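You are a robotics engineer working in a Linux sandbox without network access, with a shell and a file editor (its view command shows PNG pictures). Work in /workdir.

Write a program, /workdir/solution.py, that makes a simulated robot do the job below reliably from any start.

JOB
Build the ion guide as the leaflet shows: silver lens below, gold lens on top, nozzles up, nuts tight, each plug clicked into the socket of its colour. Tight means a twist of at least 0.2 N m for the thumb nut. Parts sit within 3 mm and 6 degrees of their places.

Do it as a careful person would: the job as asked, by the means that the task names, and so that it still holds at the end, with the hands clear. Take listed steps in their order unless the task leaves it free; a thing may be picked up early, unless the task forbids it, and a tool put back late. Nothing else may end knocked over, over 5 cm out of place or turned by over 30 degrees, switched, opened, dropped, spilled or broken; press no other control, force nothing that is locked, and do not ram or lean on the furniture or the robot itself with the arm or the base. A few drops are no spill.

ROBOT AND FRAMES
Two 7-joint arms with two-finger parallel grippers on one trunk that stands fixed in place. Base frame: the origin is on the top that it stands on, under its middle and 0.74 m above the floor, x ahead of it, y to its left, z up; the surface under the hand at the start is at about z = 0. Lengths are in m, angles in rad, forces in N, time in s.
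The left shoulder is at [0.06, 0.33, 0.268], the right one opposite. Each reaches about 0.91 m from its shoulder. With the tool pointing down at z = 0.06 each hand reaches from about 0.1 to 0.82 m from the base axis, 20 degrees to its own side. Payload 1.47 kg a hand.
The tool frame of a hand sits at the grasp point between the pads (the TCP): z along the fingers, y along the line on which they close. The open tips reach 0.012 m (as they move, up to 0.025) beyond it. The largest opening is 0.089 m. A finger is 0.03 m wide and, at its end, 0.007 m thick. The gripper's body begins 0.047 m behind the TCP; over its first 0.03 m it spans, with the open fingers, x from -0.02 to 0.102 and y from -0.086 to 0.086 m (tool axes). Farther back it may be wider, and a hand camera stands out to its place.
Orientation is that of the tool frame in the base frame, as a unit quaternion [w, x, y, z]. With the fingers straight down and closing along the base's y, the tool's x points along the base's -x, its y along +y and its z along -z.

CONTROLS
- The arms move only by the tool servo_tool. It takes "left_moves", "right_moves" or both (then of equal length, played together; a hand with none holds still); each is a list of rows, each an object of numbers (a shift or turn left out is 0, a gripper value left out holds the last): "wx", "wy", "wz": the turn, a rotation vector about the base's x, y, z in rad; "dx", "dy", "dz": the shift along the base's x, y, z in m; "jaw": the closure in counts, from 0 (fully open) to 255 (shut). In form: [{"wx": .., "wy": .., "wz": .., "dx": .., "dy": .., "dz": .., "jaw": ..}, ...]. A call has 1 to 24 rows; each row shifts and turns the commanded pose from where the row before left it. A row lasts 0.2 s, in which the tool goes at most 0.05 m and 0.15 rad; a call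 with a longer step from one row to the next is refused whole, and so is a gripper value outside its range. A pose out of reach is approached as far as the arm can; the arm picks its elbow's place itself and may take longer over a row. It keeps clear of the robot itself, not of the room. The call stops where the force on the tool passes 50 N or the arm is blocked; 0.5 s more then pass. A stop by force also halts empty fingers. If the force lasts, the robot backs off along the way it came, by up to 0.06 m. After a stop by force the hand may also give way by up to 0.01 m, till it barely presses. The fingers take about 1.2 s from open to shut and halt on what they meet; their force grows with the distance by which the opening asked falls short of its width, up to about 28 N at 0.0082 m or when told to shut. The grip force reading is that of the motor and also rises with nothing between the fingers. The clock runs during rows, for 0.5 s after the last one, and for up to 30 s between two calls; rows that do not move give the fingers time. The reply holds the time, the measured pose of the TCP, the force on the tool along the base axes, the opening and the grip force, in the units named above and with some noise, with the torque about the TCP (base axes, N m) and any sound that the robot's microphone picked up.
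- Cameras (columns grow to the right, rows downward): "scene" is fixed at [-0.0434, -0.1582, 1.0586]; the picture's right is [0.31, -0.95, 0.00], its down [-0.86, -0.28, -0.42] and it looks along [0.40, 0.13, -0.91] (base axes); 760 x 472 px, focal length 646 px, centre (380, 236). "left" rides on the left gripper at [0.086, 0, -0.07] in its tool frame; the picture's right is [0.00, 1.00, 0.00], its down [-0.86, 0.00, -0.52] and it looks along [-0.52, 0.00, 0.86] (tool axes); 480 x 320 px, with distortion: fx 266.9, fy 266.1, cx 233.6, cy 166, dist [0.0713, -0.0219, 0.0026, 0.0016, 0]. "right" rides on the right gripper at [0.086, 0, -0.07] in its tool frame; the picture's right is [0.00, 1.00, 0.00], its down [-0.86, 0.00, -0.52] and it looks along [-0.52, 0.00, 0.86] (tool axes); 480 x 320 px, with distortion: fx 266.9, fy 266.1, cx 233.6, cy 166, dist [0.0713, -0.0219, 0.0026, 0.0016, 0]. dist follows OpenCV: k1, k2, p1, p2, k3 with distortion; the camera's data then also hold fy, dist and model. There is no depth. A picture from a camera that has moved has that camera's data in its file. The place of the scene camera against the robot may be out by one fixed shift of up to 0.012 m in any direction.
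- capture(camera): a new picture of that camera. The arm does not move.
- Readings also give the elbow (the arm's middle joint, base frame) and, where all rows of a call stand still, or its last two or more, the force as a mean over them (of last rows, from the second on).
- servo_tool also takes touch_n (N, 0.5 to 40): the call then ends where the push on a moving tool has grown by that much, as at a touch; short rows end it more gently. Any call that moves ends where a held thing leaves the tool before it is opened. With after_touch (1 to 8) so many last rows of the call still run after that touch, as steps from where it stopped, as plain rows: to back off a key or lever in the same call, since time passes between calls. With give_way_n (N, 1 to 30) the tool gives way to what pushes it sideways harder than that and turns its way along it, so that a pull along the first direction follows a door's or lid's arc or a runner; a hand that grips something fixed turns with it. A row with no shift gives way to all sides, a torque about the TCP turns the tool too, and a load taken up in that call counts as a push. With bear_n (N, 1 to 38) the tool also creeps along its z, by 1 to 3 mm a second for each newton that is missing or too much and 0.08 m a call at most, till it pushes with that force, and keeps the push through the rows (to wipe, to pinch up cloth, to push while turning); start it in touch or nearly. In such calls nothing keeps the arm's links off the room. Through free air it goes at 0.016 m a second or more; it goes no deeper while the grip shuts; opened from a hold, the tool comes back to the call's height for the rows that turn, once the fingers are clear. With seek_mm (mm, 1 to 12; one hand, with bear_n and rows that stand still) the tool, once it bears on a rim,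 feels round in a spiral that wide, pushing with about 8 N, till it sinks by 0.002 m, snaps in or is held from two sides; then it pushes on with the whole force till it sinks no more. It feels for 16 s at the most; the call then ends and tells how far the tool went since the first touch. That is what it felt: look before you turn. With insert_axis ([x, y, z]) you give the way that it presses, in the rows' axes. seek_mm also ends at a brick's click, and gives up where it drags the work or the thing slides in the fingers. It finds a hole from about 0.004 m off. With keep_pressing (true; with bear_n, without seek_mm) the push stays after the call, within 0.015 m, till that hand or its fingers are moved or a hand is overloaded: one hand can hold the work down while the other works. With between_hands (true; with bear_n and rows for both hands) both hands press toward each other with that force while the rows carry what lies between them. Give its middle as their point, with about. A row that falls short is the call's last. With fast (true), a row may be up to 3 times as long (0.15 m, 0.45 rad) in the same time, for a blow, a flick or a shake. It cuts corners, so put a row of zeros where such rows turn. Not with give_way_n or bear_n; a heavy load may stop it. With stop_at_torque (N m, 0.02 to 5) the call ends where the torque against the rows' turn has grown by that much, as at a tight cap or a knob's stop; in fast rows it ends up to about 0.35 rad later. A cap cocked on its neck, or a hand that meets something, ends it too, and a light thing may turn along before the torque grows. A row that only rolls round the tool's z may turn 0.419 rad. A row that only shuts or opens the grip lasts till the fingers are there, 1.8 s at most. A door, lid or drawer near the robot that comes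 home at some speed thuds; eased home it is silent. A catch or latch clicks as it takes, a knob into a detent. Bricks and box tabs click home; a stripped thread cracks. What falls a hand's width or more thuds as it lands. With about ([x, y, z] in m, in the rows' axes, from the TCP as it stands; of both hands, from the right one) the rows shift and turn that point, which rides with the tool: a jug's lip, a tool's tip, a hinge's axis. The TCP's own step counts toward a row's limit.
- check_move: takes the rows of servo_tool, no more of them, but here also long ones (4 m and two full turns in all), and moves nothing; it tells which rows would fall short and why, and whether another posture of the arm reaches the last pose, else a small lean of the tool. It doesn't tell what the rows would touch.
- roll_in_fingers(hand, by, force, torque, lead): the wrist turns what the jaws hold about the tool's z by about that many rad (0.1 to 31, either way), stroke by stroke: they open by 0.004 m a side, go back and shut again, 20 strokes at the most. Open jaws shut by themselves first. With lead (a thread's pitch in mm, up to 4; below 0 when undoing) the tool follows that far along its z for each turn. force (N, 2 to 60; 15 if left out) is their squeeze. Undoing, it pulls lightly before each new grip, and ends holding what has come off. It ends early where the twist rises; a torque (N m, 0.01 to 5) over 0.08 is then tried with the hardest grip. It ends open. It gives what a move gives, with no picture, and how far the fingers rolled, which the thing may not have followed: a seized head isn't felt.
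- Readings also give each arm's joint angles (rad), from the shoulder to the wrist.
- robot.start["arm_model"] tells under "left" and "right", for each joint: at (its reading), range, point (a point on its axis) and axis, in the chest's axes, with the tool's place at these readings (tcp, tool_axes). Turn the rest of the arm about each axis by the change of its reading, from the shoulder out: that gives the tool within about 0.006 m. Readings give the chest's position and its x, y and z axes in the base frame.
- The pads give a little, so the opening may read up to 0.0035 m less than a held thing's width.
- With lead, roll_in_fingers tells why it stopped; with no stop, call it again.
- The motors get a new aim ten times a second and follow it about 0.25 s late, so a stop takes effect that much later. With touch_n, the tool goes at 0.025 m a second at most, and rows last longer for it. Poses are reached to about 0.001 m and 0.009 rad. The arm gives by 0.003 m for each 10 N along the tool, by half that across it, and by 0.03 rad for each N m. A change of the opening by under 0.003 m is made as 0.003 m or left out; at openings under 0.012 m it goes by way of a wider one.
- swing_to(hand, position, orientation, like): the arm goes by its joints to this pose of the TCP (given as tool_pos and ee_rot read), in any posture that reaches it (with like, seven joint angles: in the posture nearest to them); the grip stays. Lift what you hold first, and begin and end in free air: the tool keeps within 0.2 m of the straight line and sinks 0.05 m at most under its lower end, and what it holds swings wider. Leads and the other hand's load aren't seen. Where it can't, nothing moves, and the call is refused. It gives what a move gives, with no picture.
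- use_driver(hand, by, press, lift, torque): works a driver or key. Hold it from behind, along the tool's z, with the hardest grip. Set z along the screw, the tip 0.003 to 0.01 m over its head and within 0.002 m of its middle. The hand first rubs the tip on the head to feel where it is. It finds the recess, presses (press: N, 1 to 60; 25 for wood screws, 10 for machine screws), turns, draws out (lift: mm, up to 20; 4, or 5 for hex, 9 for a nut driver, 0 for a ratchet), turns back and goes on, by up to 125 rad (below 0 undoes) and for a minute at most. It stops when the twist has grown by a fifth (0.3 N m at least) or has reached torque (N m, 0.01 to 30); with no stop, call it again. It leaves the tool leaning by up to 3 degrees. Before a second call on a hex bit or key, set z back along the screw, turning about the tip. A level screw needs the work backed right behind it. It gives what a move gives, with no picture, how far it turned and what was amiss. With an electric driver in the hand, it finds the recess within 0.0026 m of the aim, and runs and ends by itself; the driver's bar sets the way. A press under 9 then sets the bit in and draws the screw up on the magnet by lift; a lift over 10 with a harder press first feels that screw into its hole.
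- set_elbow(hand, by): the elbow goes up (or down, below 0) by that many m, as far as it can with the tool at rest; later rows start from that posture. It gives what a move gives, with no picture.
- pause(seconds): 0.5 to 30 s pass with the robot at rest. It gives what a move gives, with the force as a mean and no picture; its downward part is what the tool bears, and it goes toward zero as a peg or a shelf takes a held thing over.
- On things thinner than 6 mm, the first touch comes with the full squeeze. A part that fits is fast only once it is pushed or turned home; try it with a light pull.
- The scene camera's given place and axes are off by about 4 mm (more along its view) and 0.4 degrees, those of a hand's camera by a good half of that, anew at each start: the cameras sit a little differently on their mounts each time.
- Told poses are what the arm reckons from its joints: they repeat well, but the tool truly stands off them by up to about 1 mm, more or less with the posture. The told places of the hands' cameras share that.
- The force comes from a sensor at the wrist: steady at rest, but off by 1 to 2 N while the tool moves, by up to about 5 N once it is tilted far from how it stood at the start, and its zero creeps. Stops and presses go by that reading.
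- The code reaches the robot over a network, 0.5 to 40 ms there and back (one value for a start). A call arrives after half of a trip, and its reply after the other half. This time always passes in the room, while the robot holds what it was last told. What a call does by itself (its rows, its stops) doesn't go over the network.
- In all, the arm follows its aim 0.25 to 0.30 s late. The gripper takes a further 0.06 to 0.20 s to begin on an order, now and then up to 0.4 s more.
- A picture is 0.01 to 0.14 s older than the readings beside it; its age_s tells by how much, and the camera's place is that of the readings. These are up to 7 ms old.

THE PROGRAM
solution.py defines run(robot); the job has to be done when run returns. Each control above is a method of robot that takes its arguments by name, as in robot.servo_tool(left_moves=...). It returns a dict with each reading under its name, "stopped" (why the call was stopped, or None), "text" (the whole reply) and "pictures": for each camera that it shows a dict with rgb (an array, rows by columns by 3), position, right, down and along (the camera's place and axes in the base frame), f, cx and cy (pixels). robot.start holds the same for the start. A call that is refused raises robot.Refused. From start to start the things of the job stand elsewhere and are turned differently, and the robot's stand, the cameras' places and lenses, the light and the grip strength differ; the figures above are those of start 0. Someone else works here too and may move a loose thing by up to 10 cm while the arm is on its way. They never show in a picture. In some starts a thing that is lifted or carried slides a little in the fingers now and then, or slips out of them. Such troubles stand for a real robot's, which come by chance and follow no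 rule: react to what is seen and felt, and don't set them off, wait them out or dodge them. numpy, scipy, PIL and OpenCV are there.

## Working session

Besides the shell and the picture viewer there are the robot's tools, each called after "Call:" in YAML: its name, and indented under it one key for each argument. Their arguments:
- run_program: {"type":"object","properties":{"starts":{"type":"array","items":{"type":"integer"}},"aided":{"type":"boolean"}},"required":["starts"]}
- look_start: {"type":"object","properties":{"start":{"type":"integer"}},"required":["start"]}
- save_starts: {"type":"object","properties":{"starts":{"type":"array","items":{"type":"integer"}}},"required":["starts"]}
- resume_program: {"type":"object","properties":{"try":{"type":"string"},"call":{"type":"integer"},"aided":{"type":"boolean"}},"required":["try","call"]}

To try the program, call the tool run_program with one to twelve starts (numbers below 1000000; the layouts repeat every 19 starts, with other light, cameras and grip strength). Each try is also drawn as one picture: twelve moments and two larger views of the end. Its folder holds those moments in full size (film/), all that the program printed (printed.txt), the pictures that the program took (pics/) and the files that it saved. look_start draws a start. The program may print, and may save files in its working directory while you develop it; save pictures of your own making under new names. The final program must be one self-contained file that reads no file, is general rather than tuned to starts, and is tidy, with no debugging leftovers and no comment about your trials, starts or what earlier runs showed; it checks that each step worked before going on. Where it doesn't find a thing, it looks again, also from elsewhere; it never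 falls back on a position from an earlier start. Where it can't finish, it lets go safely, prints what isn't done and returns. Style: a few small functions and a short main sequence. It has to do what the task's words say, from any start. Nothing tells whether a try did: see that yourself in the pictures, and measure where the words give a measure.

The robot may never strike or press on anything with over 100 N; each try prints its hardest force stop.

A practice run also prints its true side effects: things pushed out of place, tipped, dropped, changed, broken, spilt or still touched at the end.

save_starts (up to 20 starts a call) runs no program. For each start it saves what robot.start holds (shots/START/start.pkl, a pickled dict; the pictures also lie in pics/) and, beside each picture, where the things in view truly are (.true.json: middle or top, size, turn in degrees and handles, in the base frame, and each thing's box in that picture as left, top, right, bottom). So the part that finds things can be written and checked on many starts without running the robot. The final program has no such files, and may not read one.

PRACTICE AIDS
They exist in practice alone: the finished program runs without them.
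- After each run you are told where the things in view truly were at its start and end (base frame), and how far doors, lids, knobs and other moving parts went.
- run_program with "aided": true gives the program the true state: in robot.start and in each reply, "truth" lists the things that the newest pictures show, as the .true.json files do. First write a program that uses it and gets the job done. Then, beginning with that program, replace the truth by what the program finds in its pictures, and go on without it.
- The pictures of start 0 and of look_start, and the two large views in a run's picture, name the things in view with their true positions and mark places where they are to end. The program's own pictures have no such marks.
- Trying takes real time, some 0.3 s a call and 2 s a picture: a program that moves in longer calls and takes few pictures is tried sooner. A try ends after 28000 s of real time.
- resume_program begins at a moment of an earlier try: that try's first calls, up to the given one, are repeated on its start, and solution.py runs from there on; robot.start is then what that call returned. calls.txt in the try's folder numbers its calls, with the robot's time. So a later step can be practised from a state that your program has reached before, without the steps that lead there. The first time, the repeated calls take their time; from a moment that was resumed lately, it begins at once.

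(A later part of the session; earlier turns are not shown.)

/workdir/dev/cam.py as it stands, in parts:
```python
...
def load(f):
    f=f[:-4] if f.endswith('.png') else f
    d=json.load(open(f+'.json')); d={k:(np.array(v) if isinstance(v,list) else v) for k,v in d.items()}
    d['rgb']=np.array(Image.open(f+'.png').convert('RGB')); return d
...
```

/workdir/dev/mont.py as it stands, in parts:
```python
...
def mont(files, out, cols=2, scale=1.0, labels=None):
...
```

```bash
cd /workdir && ls -la . dev runs
```

```text
.:
total 40
drwxr-xr-x  7 agent agent 4096 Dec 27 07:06 .
drwxr-xr-x 22 root  root  4096 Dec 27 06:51 ..
drwxr-xr-x  2 agent agent 4096 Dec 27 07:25 dev
drwxr-xr-x  2 agent agent 4096 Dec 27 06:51 pics
drwxr-xr-x 33 agent agent 4096 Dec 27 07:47 runs
drwxr-xr-x 21 agent agent 4096 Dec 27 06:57 shots
-rw-r--r--  1 agent agent 4432 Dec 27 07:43 solution.py
drwxr-xr-x  3 agent agent 4096 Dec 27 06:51 start0

dev:
total 3848
drwxr-xr-x 2 agent agent    4096 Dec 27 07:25 .
drwxr-xr-x 7 agent agent    4096 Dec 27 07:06 ..
-rw-r--r-- 1 agent agent    1549 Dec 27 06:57 base0.py
-rw-r--r-- 1 agent agent    1893 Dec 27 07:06 cam.py
-rw-r--r-- 1 agent agent    2076 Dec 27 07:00 kin.py
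-rw-r--r-- 1 agent agent 1173305 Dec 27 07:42 m1.png
-rw-r--r-- 1 agent agent 1487851 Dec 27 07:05 m2.png
-rw-r--r-- 1 agent agent 1237065 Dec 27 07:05 m3.png
-rw-r--r-- 1 agent agent     778 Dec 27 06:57 mont.py
-rw-r--r-- 1 agent agent    2019 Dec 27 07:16 t1.py
-rw-r--r-- 1 agent agent    3449 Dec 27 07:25 t2.py

runs:
total 132
drwxr-xr-x 33 agent agent 4096 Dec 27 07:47 .
drwxr-xr-x  7 agent agent 4096 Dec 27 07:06 ..
drwxr-xr-x  4 agent agent 4096 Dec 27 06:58 002_start7
drwxr-xr-x  4 agent agent 4096 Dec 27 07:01 003_start7
drwxr-xr-x  4 agent agent 4096 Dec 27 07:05 004_start7
drwxr-xr-x  4 agent agent 4096 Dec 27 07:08 005_start7
drwxr-xr-x  4 agent agent 4096 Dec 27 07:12 006_start7
drwxr-xr-x  4 agent agent 4096 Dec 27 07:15 007_start7
drwxr-xr-x  4 agent agent 4096 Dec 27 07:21 008_start7
drwxr-xr-x  4 agent agent 4096 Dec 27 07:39 009_start7
drwxr-xr-x  4 agent agent 4096 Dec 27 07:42 010_start16
drwxr-xr-x  4 agent agent 4096 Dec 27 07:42 010_start2
drwxr-xr-x  4 agent agent 4096 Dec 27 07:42 010_start4
drwxr-xr-x  4 agent agent 4096 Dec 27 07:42 010_start9
drwxr-xr-x  4 agent agent 4096 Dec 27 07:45 011_start19
drwxr-xr-x  4 agent agent 4096 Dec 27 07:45 011_start20
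drwxr-xr-x  4 agent agent 4096 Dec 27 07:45 011_start21
drwxr-xr-x  4 agent agent 4096 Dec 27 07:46 011_start22
drwxr-xr-x  4 agent agent 4096 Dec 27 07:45 011_start23
drwxr-xr-x  4 agent agent 4096 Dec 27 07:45 011_start24
drwxr-xr-x  4 agent agent 4096 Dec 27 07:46 011_start25
drwxr-xr-x  4 agent agent 4096 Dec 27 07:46 011_start26
drwxr-xr-x  4 agent agent 4096 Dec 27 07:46 011_start27
drwxr-xr-x  4 agent agent 4096 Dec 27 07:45 011_start28
drwxr-xr-x  4 agent agent 4096 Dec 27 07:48 012_start29
drwxr-xr-x  4 agent agent 4096 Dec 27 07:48 012_start30
drwxr-xr-x  4 agent agent 4096 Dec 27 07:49 012_start31
drwxr-xr-x  4 agent agent 4096 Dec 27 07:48 012_start32
drwxr-xr-x  4 agent agent 4096 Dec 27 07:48 012_start33
drwxr-xr-x  4 agent agent 4096 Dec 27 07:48 012_start34
drwxr-xr-x  4 agent agent 4096 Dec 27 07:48 012_start35
drwxr-xr-x  4 agent agent 4096 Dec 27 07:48 012_start36
drwxr-xr-x  4 agent agent 4096 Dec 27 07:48 012_start37
```

```bash
cd /workdir && cat dev/base0.py dev/kin.py dev/cam.py dev/mont.py && cat solution.py
```

```text
import numpy as np, time, pickle
from scipy.spatial.transform import Rotation as Rot
DOWN=np.array([[-1.,0,0],[0,1,0],[0,0,-1]])
def q2R(q): return Rot.from_quat([q[1],q[2],q[3],q[0]]).as_matrix()
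def R2q(R):
    x,y,z,w=Rot.from_matrix(R).as_quat(); return [float(w),float(x),float(y),float(z)]
def rz(a): return Rot.from_rotvec([0,0,a]).as_matrix()
def ry(a): return Rot.from_rotvec([0,a,0]).as_matrix()
def rx(a): return Rot.from_rotvec([a,0,0]).as_matrix()
class R_:
    def __init__(s,robot):
        s.r=robot; s.st=dict(robot.start)
    def upd(s,rep):
        s.st.update(rep); return rep
    def pose(s,h): return np.array(s.st[h+'_tool_pos']),q2R(s.st[h+'_ee_rot'])
    def move(s,h,p,R=None,jaw=None,step=0.045,**kw):
        p0,R0=s.pose(h)
        if R is None: R=R0
        d=np.array(p)-p0; w=Rot.from_matrix(R@R0.T).as_rotvec()
        n=max(1,int(np.ceil(np.linalg.norm(d)/step)),int(np.ceil(np.linalg.norm(w)/0.14)))
        row=dict(dx=d[0]/n,dy=d[1]/n,dz=d[2]/n,wx=w[0]/n,wy=w[1]/n,wz=w[2]/n)
        row={k:float(v) for k,v in row.items()}
        if jaw is not None: row['jaw']=jaw
        while n>0:
            k=min(n,24); n-=k
            rep=s.upd(s.r.servo_tool(**{h+'_moves':[row]*k},**kw))
            if rep['stopped']: print('STOP',rep['stopped']); break
        return rep
    def cap(s,c):
        rep=s.upd(s.r.capture(camera=c)); return rep['pictures'][c]
CAMP=np.array([0.086,0,-0.07]); CAMA=np.array([-0.52,0,0.86])/np.hypot(.52,.86)
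def look_pose(target,R,dist):
    return np.array(target)-R@(CAMP+CAMA*dist)
class Kin:
    def __init__(s,start,h):
        m=start['arm_model'][h]; c=np.array(start['chest position']); A=np.array(start['chest axes']).T
        s.q0=np.array(m['at']); s.lim=np.array(m['range'])
        s.pt=np.array(m['point'])@A.T+c; ax=np.array(m['axis'])@A.T; s.ax=ax/np.linalg.norm(ax,axis=1)[:,None]
        s.tcp=A@np.array(m['tcp'])+c; s.R0=Rot.from_matrix(A@np.array(m['tool_axes']).T).as_matrix()
        s.K=[np.array([[0,-a[2],a[1]],[a[2],0,-a[0]],[-a[1],a[0],0]]) for a in s.ax]
    def fk(s,q):
        R=np.eye(3); t=np.zeros(3); P=[];A=[]
        for i in range(7):
            P.append(R@s.pt[i]+t); A.append(R@s.ax[i])
            d=q[i]-s.q0[i]; K=s.K[i]; Ri=np.eye(3)+np.sin(d)*K+(1-np.cos(d))*K@K
            t=t+R@(s.pt[i]-Ri@s.pt[i]); R=R@Ri
        return R@s.tcp+t,R@s.R0,np.array(P),np.array(A)
    def ik(s,p,R,q,it=60):
        q=np.array(q,float)
        for _ in range(it):
            p1,R1,P,A=s.fk(q)
            e=np.r_[p-p1,0.3*Rot.from_matrix(R@R1.T).as_rotvec()]
            if np.linalg.norm(e)<1e-4: return q
            J=np.vstack([np.cross(A,p1-P).T,0.3*A.T])
            dq=J.T@np.linalg.solve(J@J.T+1e-4*np.eye(6),e)
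            q=q+dq*min(1,0.4/np.abs(dq).max())
            q[6]=(q[6]+np.pi)%(2*np.pi)-np.pi
            q[:6]=np.clip(q[:6],s.lim[:6,0]+.02,s.lim[:6,1]-.02)
        return None
def swing(b,h,p,R,like=None):
    k=Kin(b.r.start,h) if not hasattr(b,'kin') else b.kin[h]
    sg=-1 if h=='left' else 1
    az=np.arctan2(p[1]-k.pt[0][1],p[0]-k.pt[0][0])
    q=k.ik(np.array(p),R,like if like is not None else [sg*az,-0.2,0,1.9,0,1.2,0])
    t=time.time()
    try:
        rep=b.upd(b.r.swing_to(hand=h,position=[float(v) for v in p],orientation=R2q(R),**({'like':[float(v) for v in q]} if q is not None else {})))
    except b.r.Refused as e:
        print('REFUSED',h,np.round(p,3),e); return None
    print('swing',h,np.round(p,3),None if q is None else q.round(2),'->',rep[h+'_joint angles'],rep['stopped'],rep['clock'],round(time.time()-t,1),'err',np.round(np.array(rep[h+'_tool_pos'])-p,4))
    return rep
import numpy as np, cv2, json
from PIL import Image, ImageDraw
def load(f):
    f=f[:-4] if f.endswith('.png') else f
    d=json.load(open(f+'.json')); d={k:(np.array(v) if isinstance(v,list) else v) for k,v in d.items()}
    d['rgb']=np.array(Image.open(f+'.png').convert('RGB')); return d
def project(pic,P):
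    v=np.asarray(P,float)-pic['position']; z=v@pic['along']; x=v@pic['right']/z; y=v@pic['down']/z
    k1,k2,p1,p2,k3=pic.get('dist',np.zeros(5)); r=x*x+y*y; g=1+r*(k1+r*(k2+r*k3))
    xd=x*g+2*p1*x*y+p2*(r+2*x*x); yd=y*g+p1*(r+2*y*y)+2*p2*x*y
    return np.stack([pic['f']*xd+pic['cx'],pic.get('fy',pic['f'])*yd+pic['cy']],-1)
def ray(pic,uv):
    K=np.array([[pic['f'],0,pic['cx']],[0,pic.get('fy',pic['f']),pic['cy']],[0,0,1]])
    n=cv2.undistortPoints(np.array(uv,float).reshape(-1,1,2),K,np.array(pic.get('dist',np.zeros(5)),float)).reshape(-1,2)
    d=n[:,:1]*pic['right']+n[:,1:]*pic['down']+pic['along']; return d/np.linalg.norm(d,axis=1)[:,None]
def rect(pic,c,ex,ey,w,h,res=0.0002,grid=0.005):
    a=np.arange(-w/2,w/2,res); b=np.arange(-h/2,h/2,res)
    P=np.array(c)+a[None,:,None]*np.array(ex)+b[:,None,None]*np.array(ey)
    uv=project(pic,P).astype(np.float32)
    im=cv2.remap(pic['rgb'],uv[...,0],uv[...,1],cv2.INTER_CUBIC)
    if grid:
        for x in np.arange(-int(w/2/grid),int(w/2/grid)+1):
            for y in np.arange(-int(h/2/grid),int(h/2/grid)+1):
                cv2.circle(im,(int(round((x*grid+w/2)/res)),int(round((y*grid+h/2)/res))),2 if (x==0 and y==0) else 1,(255,0,255) if (x%2==0 and y%2==0) else (0,255,0),-1)
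    return im
def top(pic,c,yaw,w,h,res=0.0002,grid=0.005):
    a=np.radians(yaw); return rect(pic,c,[np.cos(a),np.sin(a),0],[np.sin(a),-np.cos(a),0],w,h,res,grid)
def side(pic,c,w,h,res=0.0002,grid=0.005):
    d=np.array(c)-pic['position']; d[2]=0; d/=np.linalg.norm(d)
    return rect(pic,c,[d[1],-d[0],0],[0,0,-1],w,h,res,grid)
import sys
from PIL import Image, ImageDraw
def mont(files, out, cols=2, scale=1.0, labels=None):
    ims=[Image.open(f).convert('RGB') if isinstance(f,str) else Image.fromarray(f) for f in files]
    ims=[i.resize((int(i.width*scale),int(i.height*scale)),Image.LANCZOS) for i in ims]
    w=max(i.width for i in ims);h=max(i.height for i in ims)
    rows=(len(ims)+cols-1)//cols
    M=Image.new('RGB',(w*cols,h*rows))
    d=ImageDraw.Draw(M)
    for k,i in enumerate(ims):
        M.paste(i,((k%cols)*w,(k//cols)*h))
        d.text(((k%cols)*w+3,(k//cols)*h+3),str(labels[k]) if labels else (files[k][-28:] if isinstance(files[k],str) else str(k)),fill=(255,0,255))
    M.save(out)
if __name__=='__main__':
    mont(sys.argv[4:],sys.argv[1],int(sys.argv[2]),float(sys.argv[3]))
import numpy as np, time, pickle
from scipy.spatial.transform import Rotation as Rot
DOWN=np.array([[-1.,0,0],[0,1,0],[0,0,-1]])
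def q2R(q): return Rot.from_quat([q[1],q[2],q[3],q[0]]).as_matrix()
def R2q(R):
    x,y,z,w=Rot.from_matrix(R).as_quat(); return [float(w),float(x),float(y),float(z)]
def rz(a): return Rot.from_rotvec([0,0,a]).as_matrix()
def ry(a): return Rot.from_rotvec([0,a,0]).as_matrix()
def rx(a): return Rot.from_rotvec([a,0,0]).as_matrix()
class R_:
    def __init__(s,robot):
        s.r=robot; s.st=dict(robot.start)
    def upd(s,rep):
        s.st.update(rep); return rep
    def pose(s,h): return np.array(s.st[h+'_tool_pos']),q2R(s.st[h+'_ee_rot'])
    def move(s,h,p,R=None,jaw=None,step=0.045,**kw):
        p0,R0=s.pose(h)
        if R is None: R=R0
        d=np.array(p)-p0; w=Rot.from_matrix(R@R0.T).as_rotvec()
        n=max(1,int(np.ceil(np.linalg.norm(d)/step)),int(np.ceil(np.linalg.norm(w)/0.14)))
        row=dict(dx=d[0]/n,dy=d[1]/n,dz=d[2]/n,wx=w[0]/n,wy=w[1]/n,wz=w[2]/n)
        row={k:float(v) for k,v in row.items()}
        if jaw is not None: row['jaw']=jaw
        while n>0:
            k=min(n,24); n-=k
            rep=s.upd(s.r.servo_tool(**{h+'_moves':[row]*k},**kw))
            if rep['stopped']: print('STOP',rep['stopped']); break
        return rep
    def cap(s,c):
        rep=s.upd(s.r.capture(camera=c)); return rep['pictures'][c]
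CAMP=np.array([0.086,0,-0.07]); CAMA=np.array([-0.52,0,0.86])/np.hypot(.52,.86)
def look_pose(target,R,dist):
    return np.array(target)-R@(CAMP+CAMA*dist)
class Kin:
    def __init__(s,start,h):
        m=start['arm_model'][h]; c=np.array(start['chest position']); A=np.array(start['chest axes']).T
        s.q0=np.array(m['at']); s.lim=np.array(m['range'])
        s.pt=np.array(m['point'])@A.T+c; ax=np.array(m['axis'])@A.T; s.ax=ax/np.linalg.norm(ax,axis=1)[:,None]
        s.tcp=A@np.array(m['tcp'])+c; s.R0=Rot.from_matrix(A@np.array(m['tool_axes']).T).as_matrix()
        s.K=[np.array([[0,-a[2],a[1]],[a[2],0,-a[0]],[-a[1],a[0],0]]) for a in s.ax]
    def fk(s,q):
        R=np.eye(3); t=np.zeros(3); P=[];A=[]
        for i in range(7):
            P.append(R@s.pt[i]+t); A.append(R@s.ax[i])
            d=q[i]-s.q0[i]; K=s.K[i]; Ri=np.eye(3)+np.sin(d)*K+(1-np.cos(d))*K@K
            t=t+R@(s.pt[i]-Ri@s.pt[i]); R=R@Ri
        return R@s.tcp+t,R@s.R0,np.array(P),np.array(A)
    def ik(s,p,R,q,it=60):
        q=np.array(q,float)
        for _ in range(it):
            p1,R1,P,A=s.fk(q)
            e=np.r_[p-p1,0.3*Rot.from_matrix(R@R1.T).as_rotvec()]
            if np.linalg.norm(e)<1e-4: return q
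            J=np.vstack([np.cross(A,p1-P).T,0.3*A.T])
            dq=J.T@np.linalg.solve(J@J.T+1e-4*np.eye(6),e)
            q=q+dq*min(1,0.4/np.abs(dq).max())
            q[6]=(q[6]+np.pi)%(2*np.pi)-np.pi
            q[:6]=np.clip(q[:6],s.lim[:6,0]+.02,s.lim[:6,1]-.02)
        return None
def swing(b,h,p,R,like=None):
    k=Kin(b.r.start,h) if not hasattr(b,'kin') else b.kin[h]
    sg=-1 if h=='left' else 1
    az=np.arctan2(p[1]-k.pt[0][1],p[0]-k.pt[0][0])
    q=k.ik(np.array(p),R,like if like is not None else [sg*az,-0.2,0,1.9,0,1.2,0])
    t=time.time()
    try:
        rep=b.upd(b.r.swing_to(hand=h,position=[float(v) for v in p],orientation=R2q(R),**({'like':[float(v) for v in q]} if q is not None else {})))
    except b.r.Refused as e:
        print('REFUSED',h,np.round(p,3),e); return None

    return rep
def T(yaw,tilt=0): return rz(yaw)@ry(tilt)@DOWN
def run(robot):
    b=R_(robot); pics=[]; truth={}
    def note(r):
        for t in r.get('truth',[]): truth[(t['name'],tuple(t['centre']))]=t
    note(robot.start)
    def at(h,s,az,r,tilt,turn=0):
        a=np.radians(az)
        return swing(b,h,[0.06+r*np.cos(a),s*(0.33+r*np.sin(a)),0.33],T(s*(a+turn)+np.pi,tilt))
    for h,s in (('right',-1),('left',1)):
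        p,R=b.pose(h); b.move(h,[p[0],p[1],0.34]); at(h,s,45,0.3,0)
    r=robot.capture(camera='scene'); note(r); pics.append(('scene',None,None,r['pictures']['scene']))
    for h,s in (('right',-1),('left',1)):
        for v in ((90,0.24,0.05),(38,0.38,0.3),(-5,0.43,0.45),(-38,0.47,0.45),(-35,0.28,0.1),(-68,0.22,0.0),(-55,0.27,0.2,1.0),(20,0.27,0.05)):
            if at(h,s,*v):
                r=robot.capture(camera=h); note(r); pics.append((h,b.pose(h),b.st[h+'_opening'],r['pictures'][h]))
        at(h,s,45,0.3,0)
    pickle.dump((pics,list(truth.values())),open('survey.pkl','wb'))
```

View /workdir/start0/pics/000_scene.png

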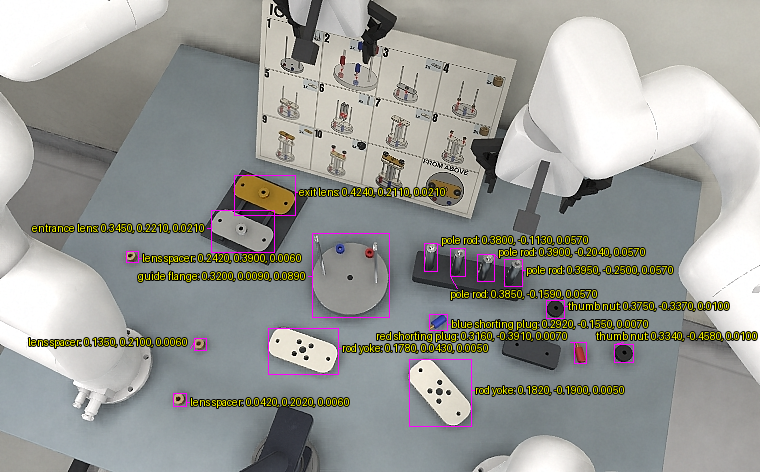

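```bash
cd /workdir && cat > /tmp/a.py <<'E'
import pickle,sys,numpy as np
sys.path.insert(0,'dev')
from mont import mont
pics,truth=pickle.load(open('runs/011_start19/survey.pkl','rb'))
for t in truth: print({k:(np.round(v,4).tolist() if isinstance(v,(list,tuple)) and k!='handles' else v) for k,v in t.items() if k not in('box',)})
mont([p[3]['rgb'] for p in pics[1:]],'dev/m1.png',4,1.0)
print(pics[1][3].keys())
E
python /tmp/a.py
```

```text
{'name': 'guide flange', 'centre': [0.32, 0.009, 0.089], 'size': [0.132, 0.132, 0.178], 'yaw': 99.0, 'tilt': 0, 'foot_top_z': [0.0, 0.178]}
{'name': 'entrance lens', 'centre': [0.345, 0.221, 0.021], 'size': [0.114, 0.05, 0.012], 'yaw': -97.0, 'tilt': 0, 'foot_top_z': [0.015, 0.027]}
{'name': 'exit lens', 'centre': [0.424, 0.211, 0.021], 'size': [0.114, 0.05, 0.012], 'yaw': -97.0, 'tilt': 0, 'foot_top_z': [0.015, 0.027]}
{'name': 'rod yoke', 'centre': [0.178, 0.043, 0.005], 'size': [0.114, 0.05, 0.01], 'yaw': -91.0, 'tilt': 0, 'foot_top_z': [0.0, 0.01]}
{'name': 'rod yoke', 'centre': [0.182, -0.19, 0.005], 'size': [0.114, 0.05, 0.01], 'yaw': -122.0, 'tilt': 0, 'foot_top_z': [0.0, 0.01]}
{'name': 'lens spacer', 'centre': [0.14, 0.394, 0.006], 'size': [0.017, 0.017, 0.012], 'yaw': 72.0, 'tilt': 0, 'foot_top_z': [0.0, 0.012]}
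{'name': 'lens spacer', 'centre': [0.242, 0.39, 0.006], 'size': [0.017, 0.017, 0.012], 'yaw': 128.0, 'tilt': 0, 'foot_top_z': [0.0, 0.012]}
{'name': 'lens spacer', 'centre': [0.042, 0.202, 0.006], 'size': [0.017, 0.017, 0.012], 'yaw': -164.0, 'tilt': 0, 'foot_top_z': [0.0, 0.012]}
{'name': 'lens spacer', 'centre': [0.135, 0.21, 0.006], 'size': [0.017, 0.017, 0.012], 'yaw': 52.0, 'tilt': 0, 'foot_top_z': [0.0, 0.012]}
{'name': 'pole rod', 'centre': [0.38, -0.113, 0.057], 'size': [0.016, 0.016, 0.108], 'yaw': -84.0, 'tilt': 0, 'foot_top_z': [0.003, 0.111]}
{'name': 'pole rod', 'centre': [0.385, -0.159, 0.057], 'size': [0.016, 0.016, 0.108], 'yaw': -84.0, 'tilt': 0, 'foot_top_z': [0.003, 0.111]}
{'name': 'pole rod', 'centre': [0.39, -0.204, 0.057], 'size': [0.016, 0.016, 0.108], 'yaw': -84.0, 'tilt': 0, 'foot_top_z': [0.003, 0.111]}
{'name': 'pole rod', 'centre': [0.395, -0.25, 0.057], 'size': [0.016, 0.016, 0.108], 'yaw': -84.0, 'tilt': 0, 'foot_top_z': [0.003, 0.111]}
{'name': 'thumb nut', 'centre': [0.375, -0.337, 0.01], 'size': [0.027, 0.027, 0.02], 'yaw': -83.0, 'tilt': 0, 'foot_top_z': [0.0, 0.02]}
{'name': 'thumb nut', 'centre': [0.334, -0.458, 0.01], 'size': [0.027, 0.027, 0.02], 'yaw': -26.0, 'tilt': 0, 'foot_top_z': [0.0, 0.02]}
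{'name': 'red shorting plug', 'centre': [0.316, -0.391, 0.007], 'size': [0.014, 0.014, 0.033], 'yaw': 26.0, 'tilt': 90, 'foot_top_z': [0.0, 0.014]}
{'name': 'blue shorting plug', 'centre': [0.292, -0.155, 0.007], 'size': [0.014, 0.014, 0.033], 'yaw': 144.0, 'tilt': 90, 'foot_top_z': [0.0, 0.014]}
{'name': 'plug stand', 'centre': [0.295, -0.315, 0.007], 'size': [0.09, 0.04, 0.014], 'yaw': -90.0, 'tilt': 0, 'foot_top_z': [0.0, 0.014]}
{'name': 'rod stand', 'centre': [0.387, -0.182, 0.012], 'size': [0.186, 0.05, 0.024], 'yaw': -84.0, 'tilt': 0, 'foot_top_z': [0.0, 0.024]}
{'name': 'ion guide leaflet', 'centre': [0.595, 0.051, 0.133], 'size': [0.42, 0.193, 0.265], 'yaw': -90.0, 'tilt': 0, 'foot_top_z': [0.0, 0.265]}
dict_keys(['position', 'right', 'down', 'along', 'f', 'cx', 'cy', 'fy', 'dist', 'model', 'age_s', 'rgb'])
```

View /workdir/dev/m1.png

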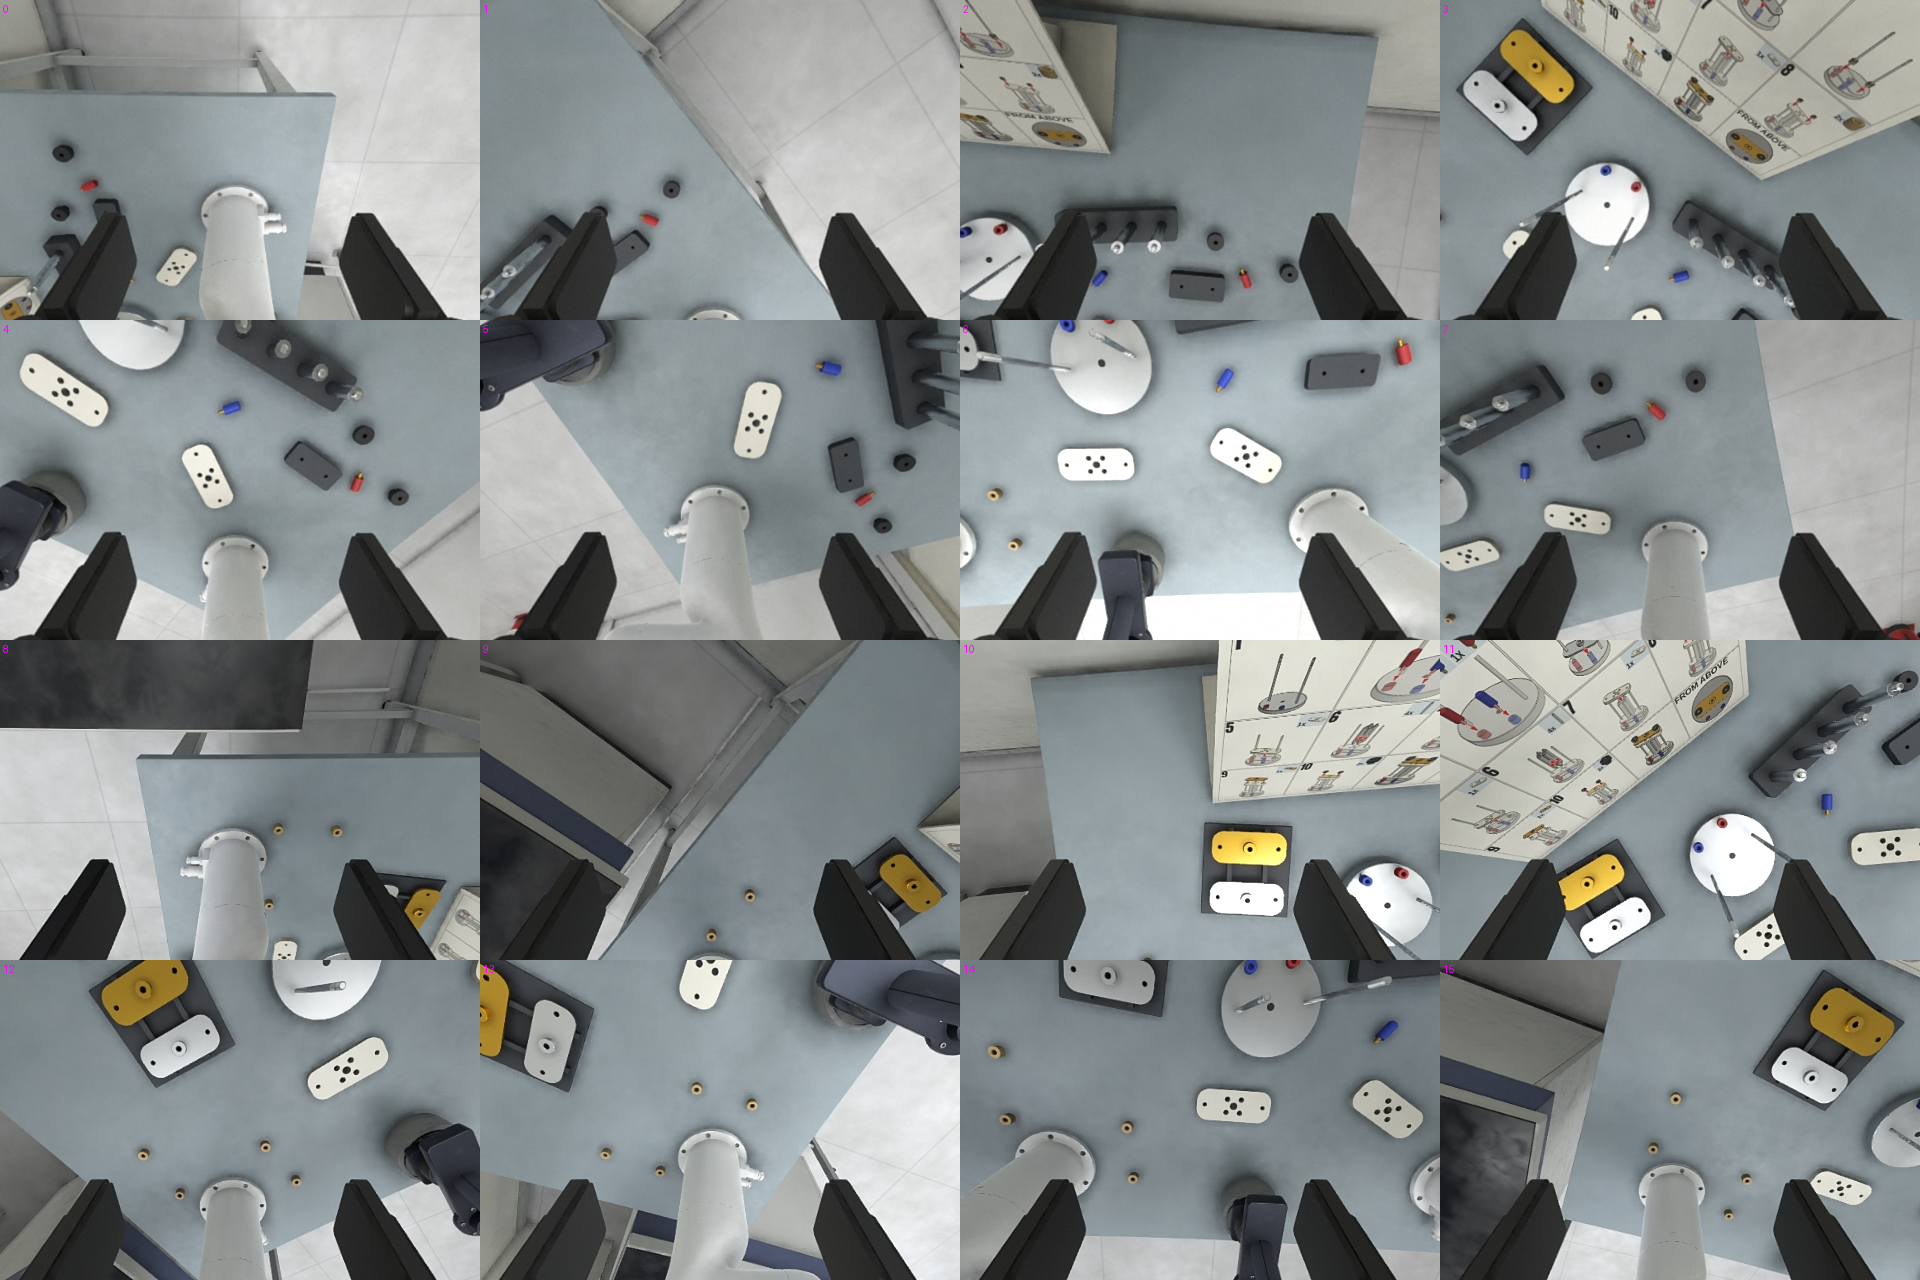

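```bash
cd /workdir && ls runs/004_start7/pics runs/008_start7/pics runs/009_start7/pics runs/005_start7/pics | grep -v json | tr '\n' ' '; python dev/mont.py dev/m1.png 4 1.0 $(ls runs/004_start7/pics/*.png | grep -v scene | head -16)
```

```text
runs/004_start7/pics: 000_left.png 000_right.png 000_scene.png 009_left.png 011_left.png 013_left.png 018_left.png 020_left.png 022_left.png 027_left.png 030_left.png 035_left.png 037_left.png 042_left.png 044_left.png 049_left.png 054_left.png 056_left.png 063_right.png 065_right.png 070_right.png 075_right.png 080_right.png 085_right.png 090_right.png 091_scene.png  runs/005_start7/pics: 000_left.png 000_right.png 000_scene.png 005_right.png 009_right.png 011_right.png 013_right.png 014_left.png 018_right.png 019_left.png 027_right.png 028_left.png  runs/008_start7/pics: 000_left.png 000_right.png 000_scene.png 010_left.png 015_left.png 019_left.png 021_left.png 023_scene.png 031_left.png 036_left.png 040_left.png 042_left.png 044_scene.png 052_left.png 057_left.png 062_left.png 064_left.png 066_scene.png 074_left.png 079_left.png 084_left.png 086_left.png 088_scene.png  runs/009_start7/pics: 000_left.png 000_right.png 000_scene.png 006_left.png 011_left.png 014_left.png 017_left.png 056_left.png 065_left.png 070_left.png 075_left.png 078_left.png 080_left.png 120_left.png 127_left.png 133_right.png 137_right.png 140_right.png 143_right.png 144_right.png 150_right.png 155_right.png 159_right.png 163_right.png 165_right.png 202_right.png 209_right.png 213_right.png 218_right.png 221_right.png 223_right.png 253_right.png 260_right.png 264_right.png 268_right.png 272_right.png 274_right.png 291_right.png 295_right.png 298_right.png 301_right.png 
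```

View /workdir/dev/m1.png

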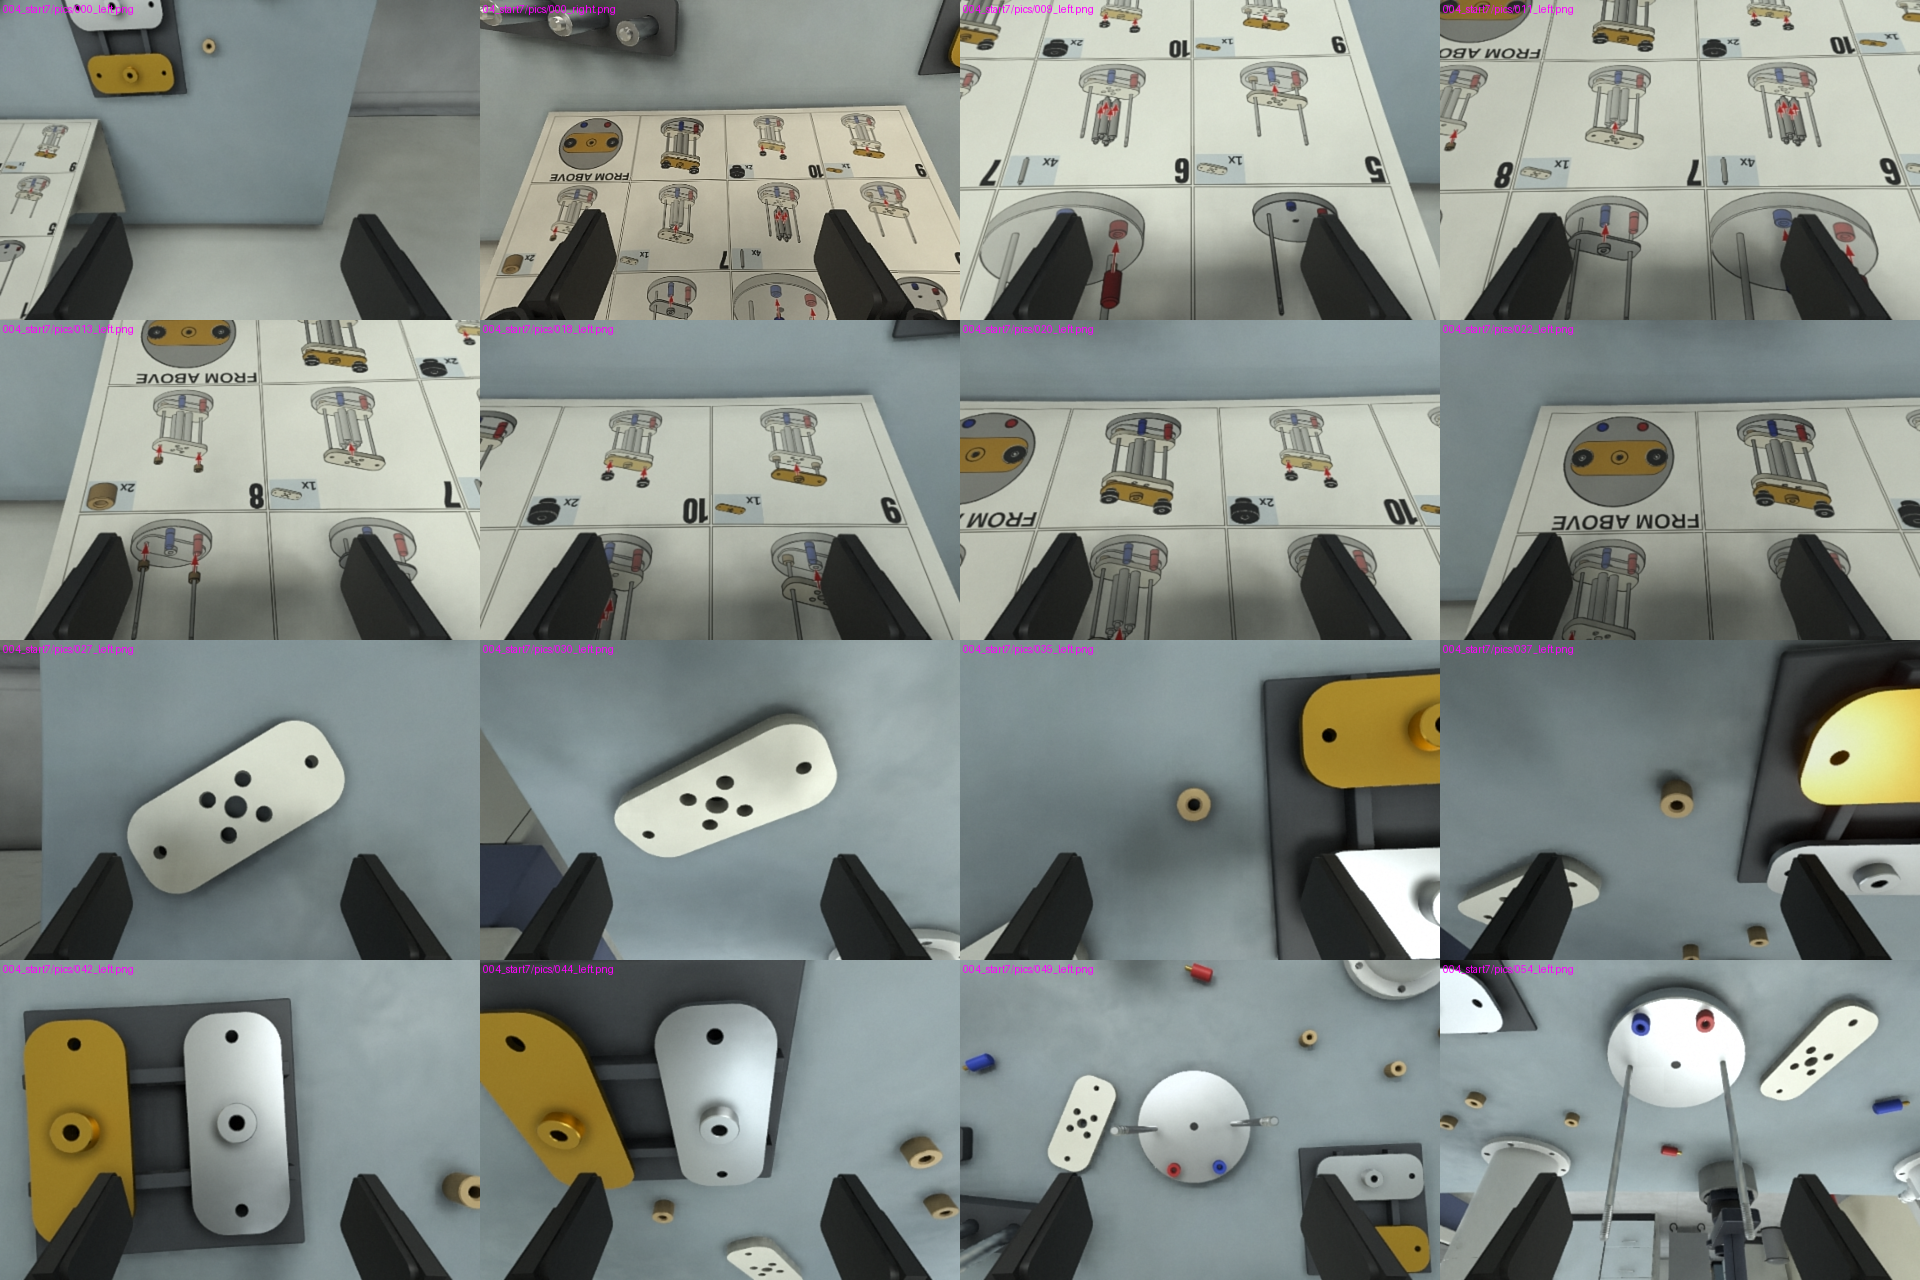

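```bash
cd /workdir && python dev/mont.py dev/m1.png 4 1.0 runs/004_start7/pics/{056_left,063_right,065_right,070_right,075_right,080_right,085_right,090_right}.png runs/009_start7/pics/{011_left,014_left,070_left,137_right,140_right,155_right,213_right,264_right}.png
```

```text
(no output)
```

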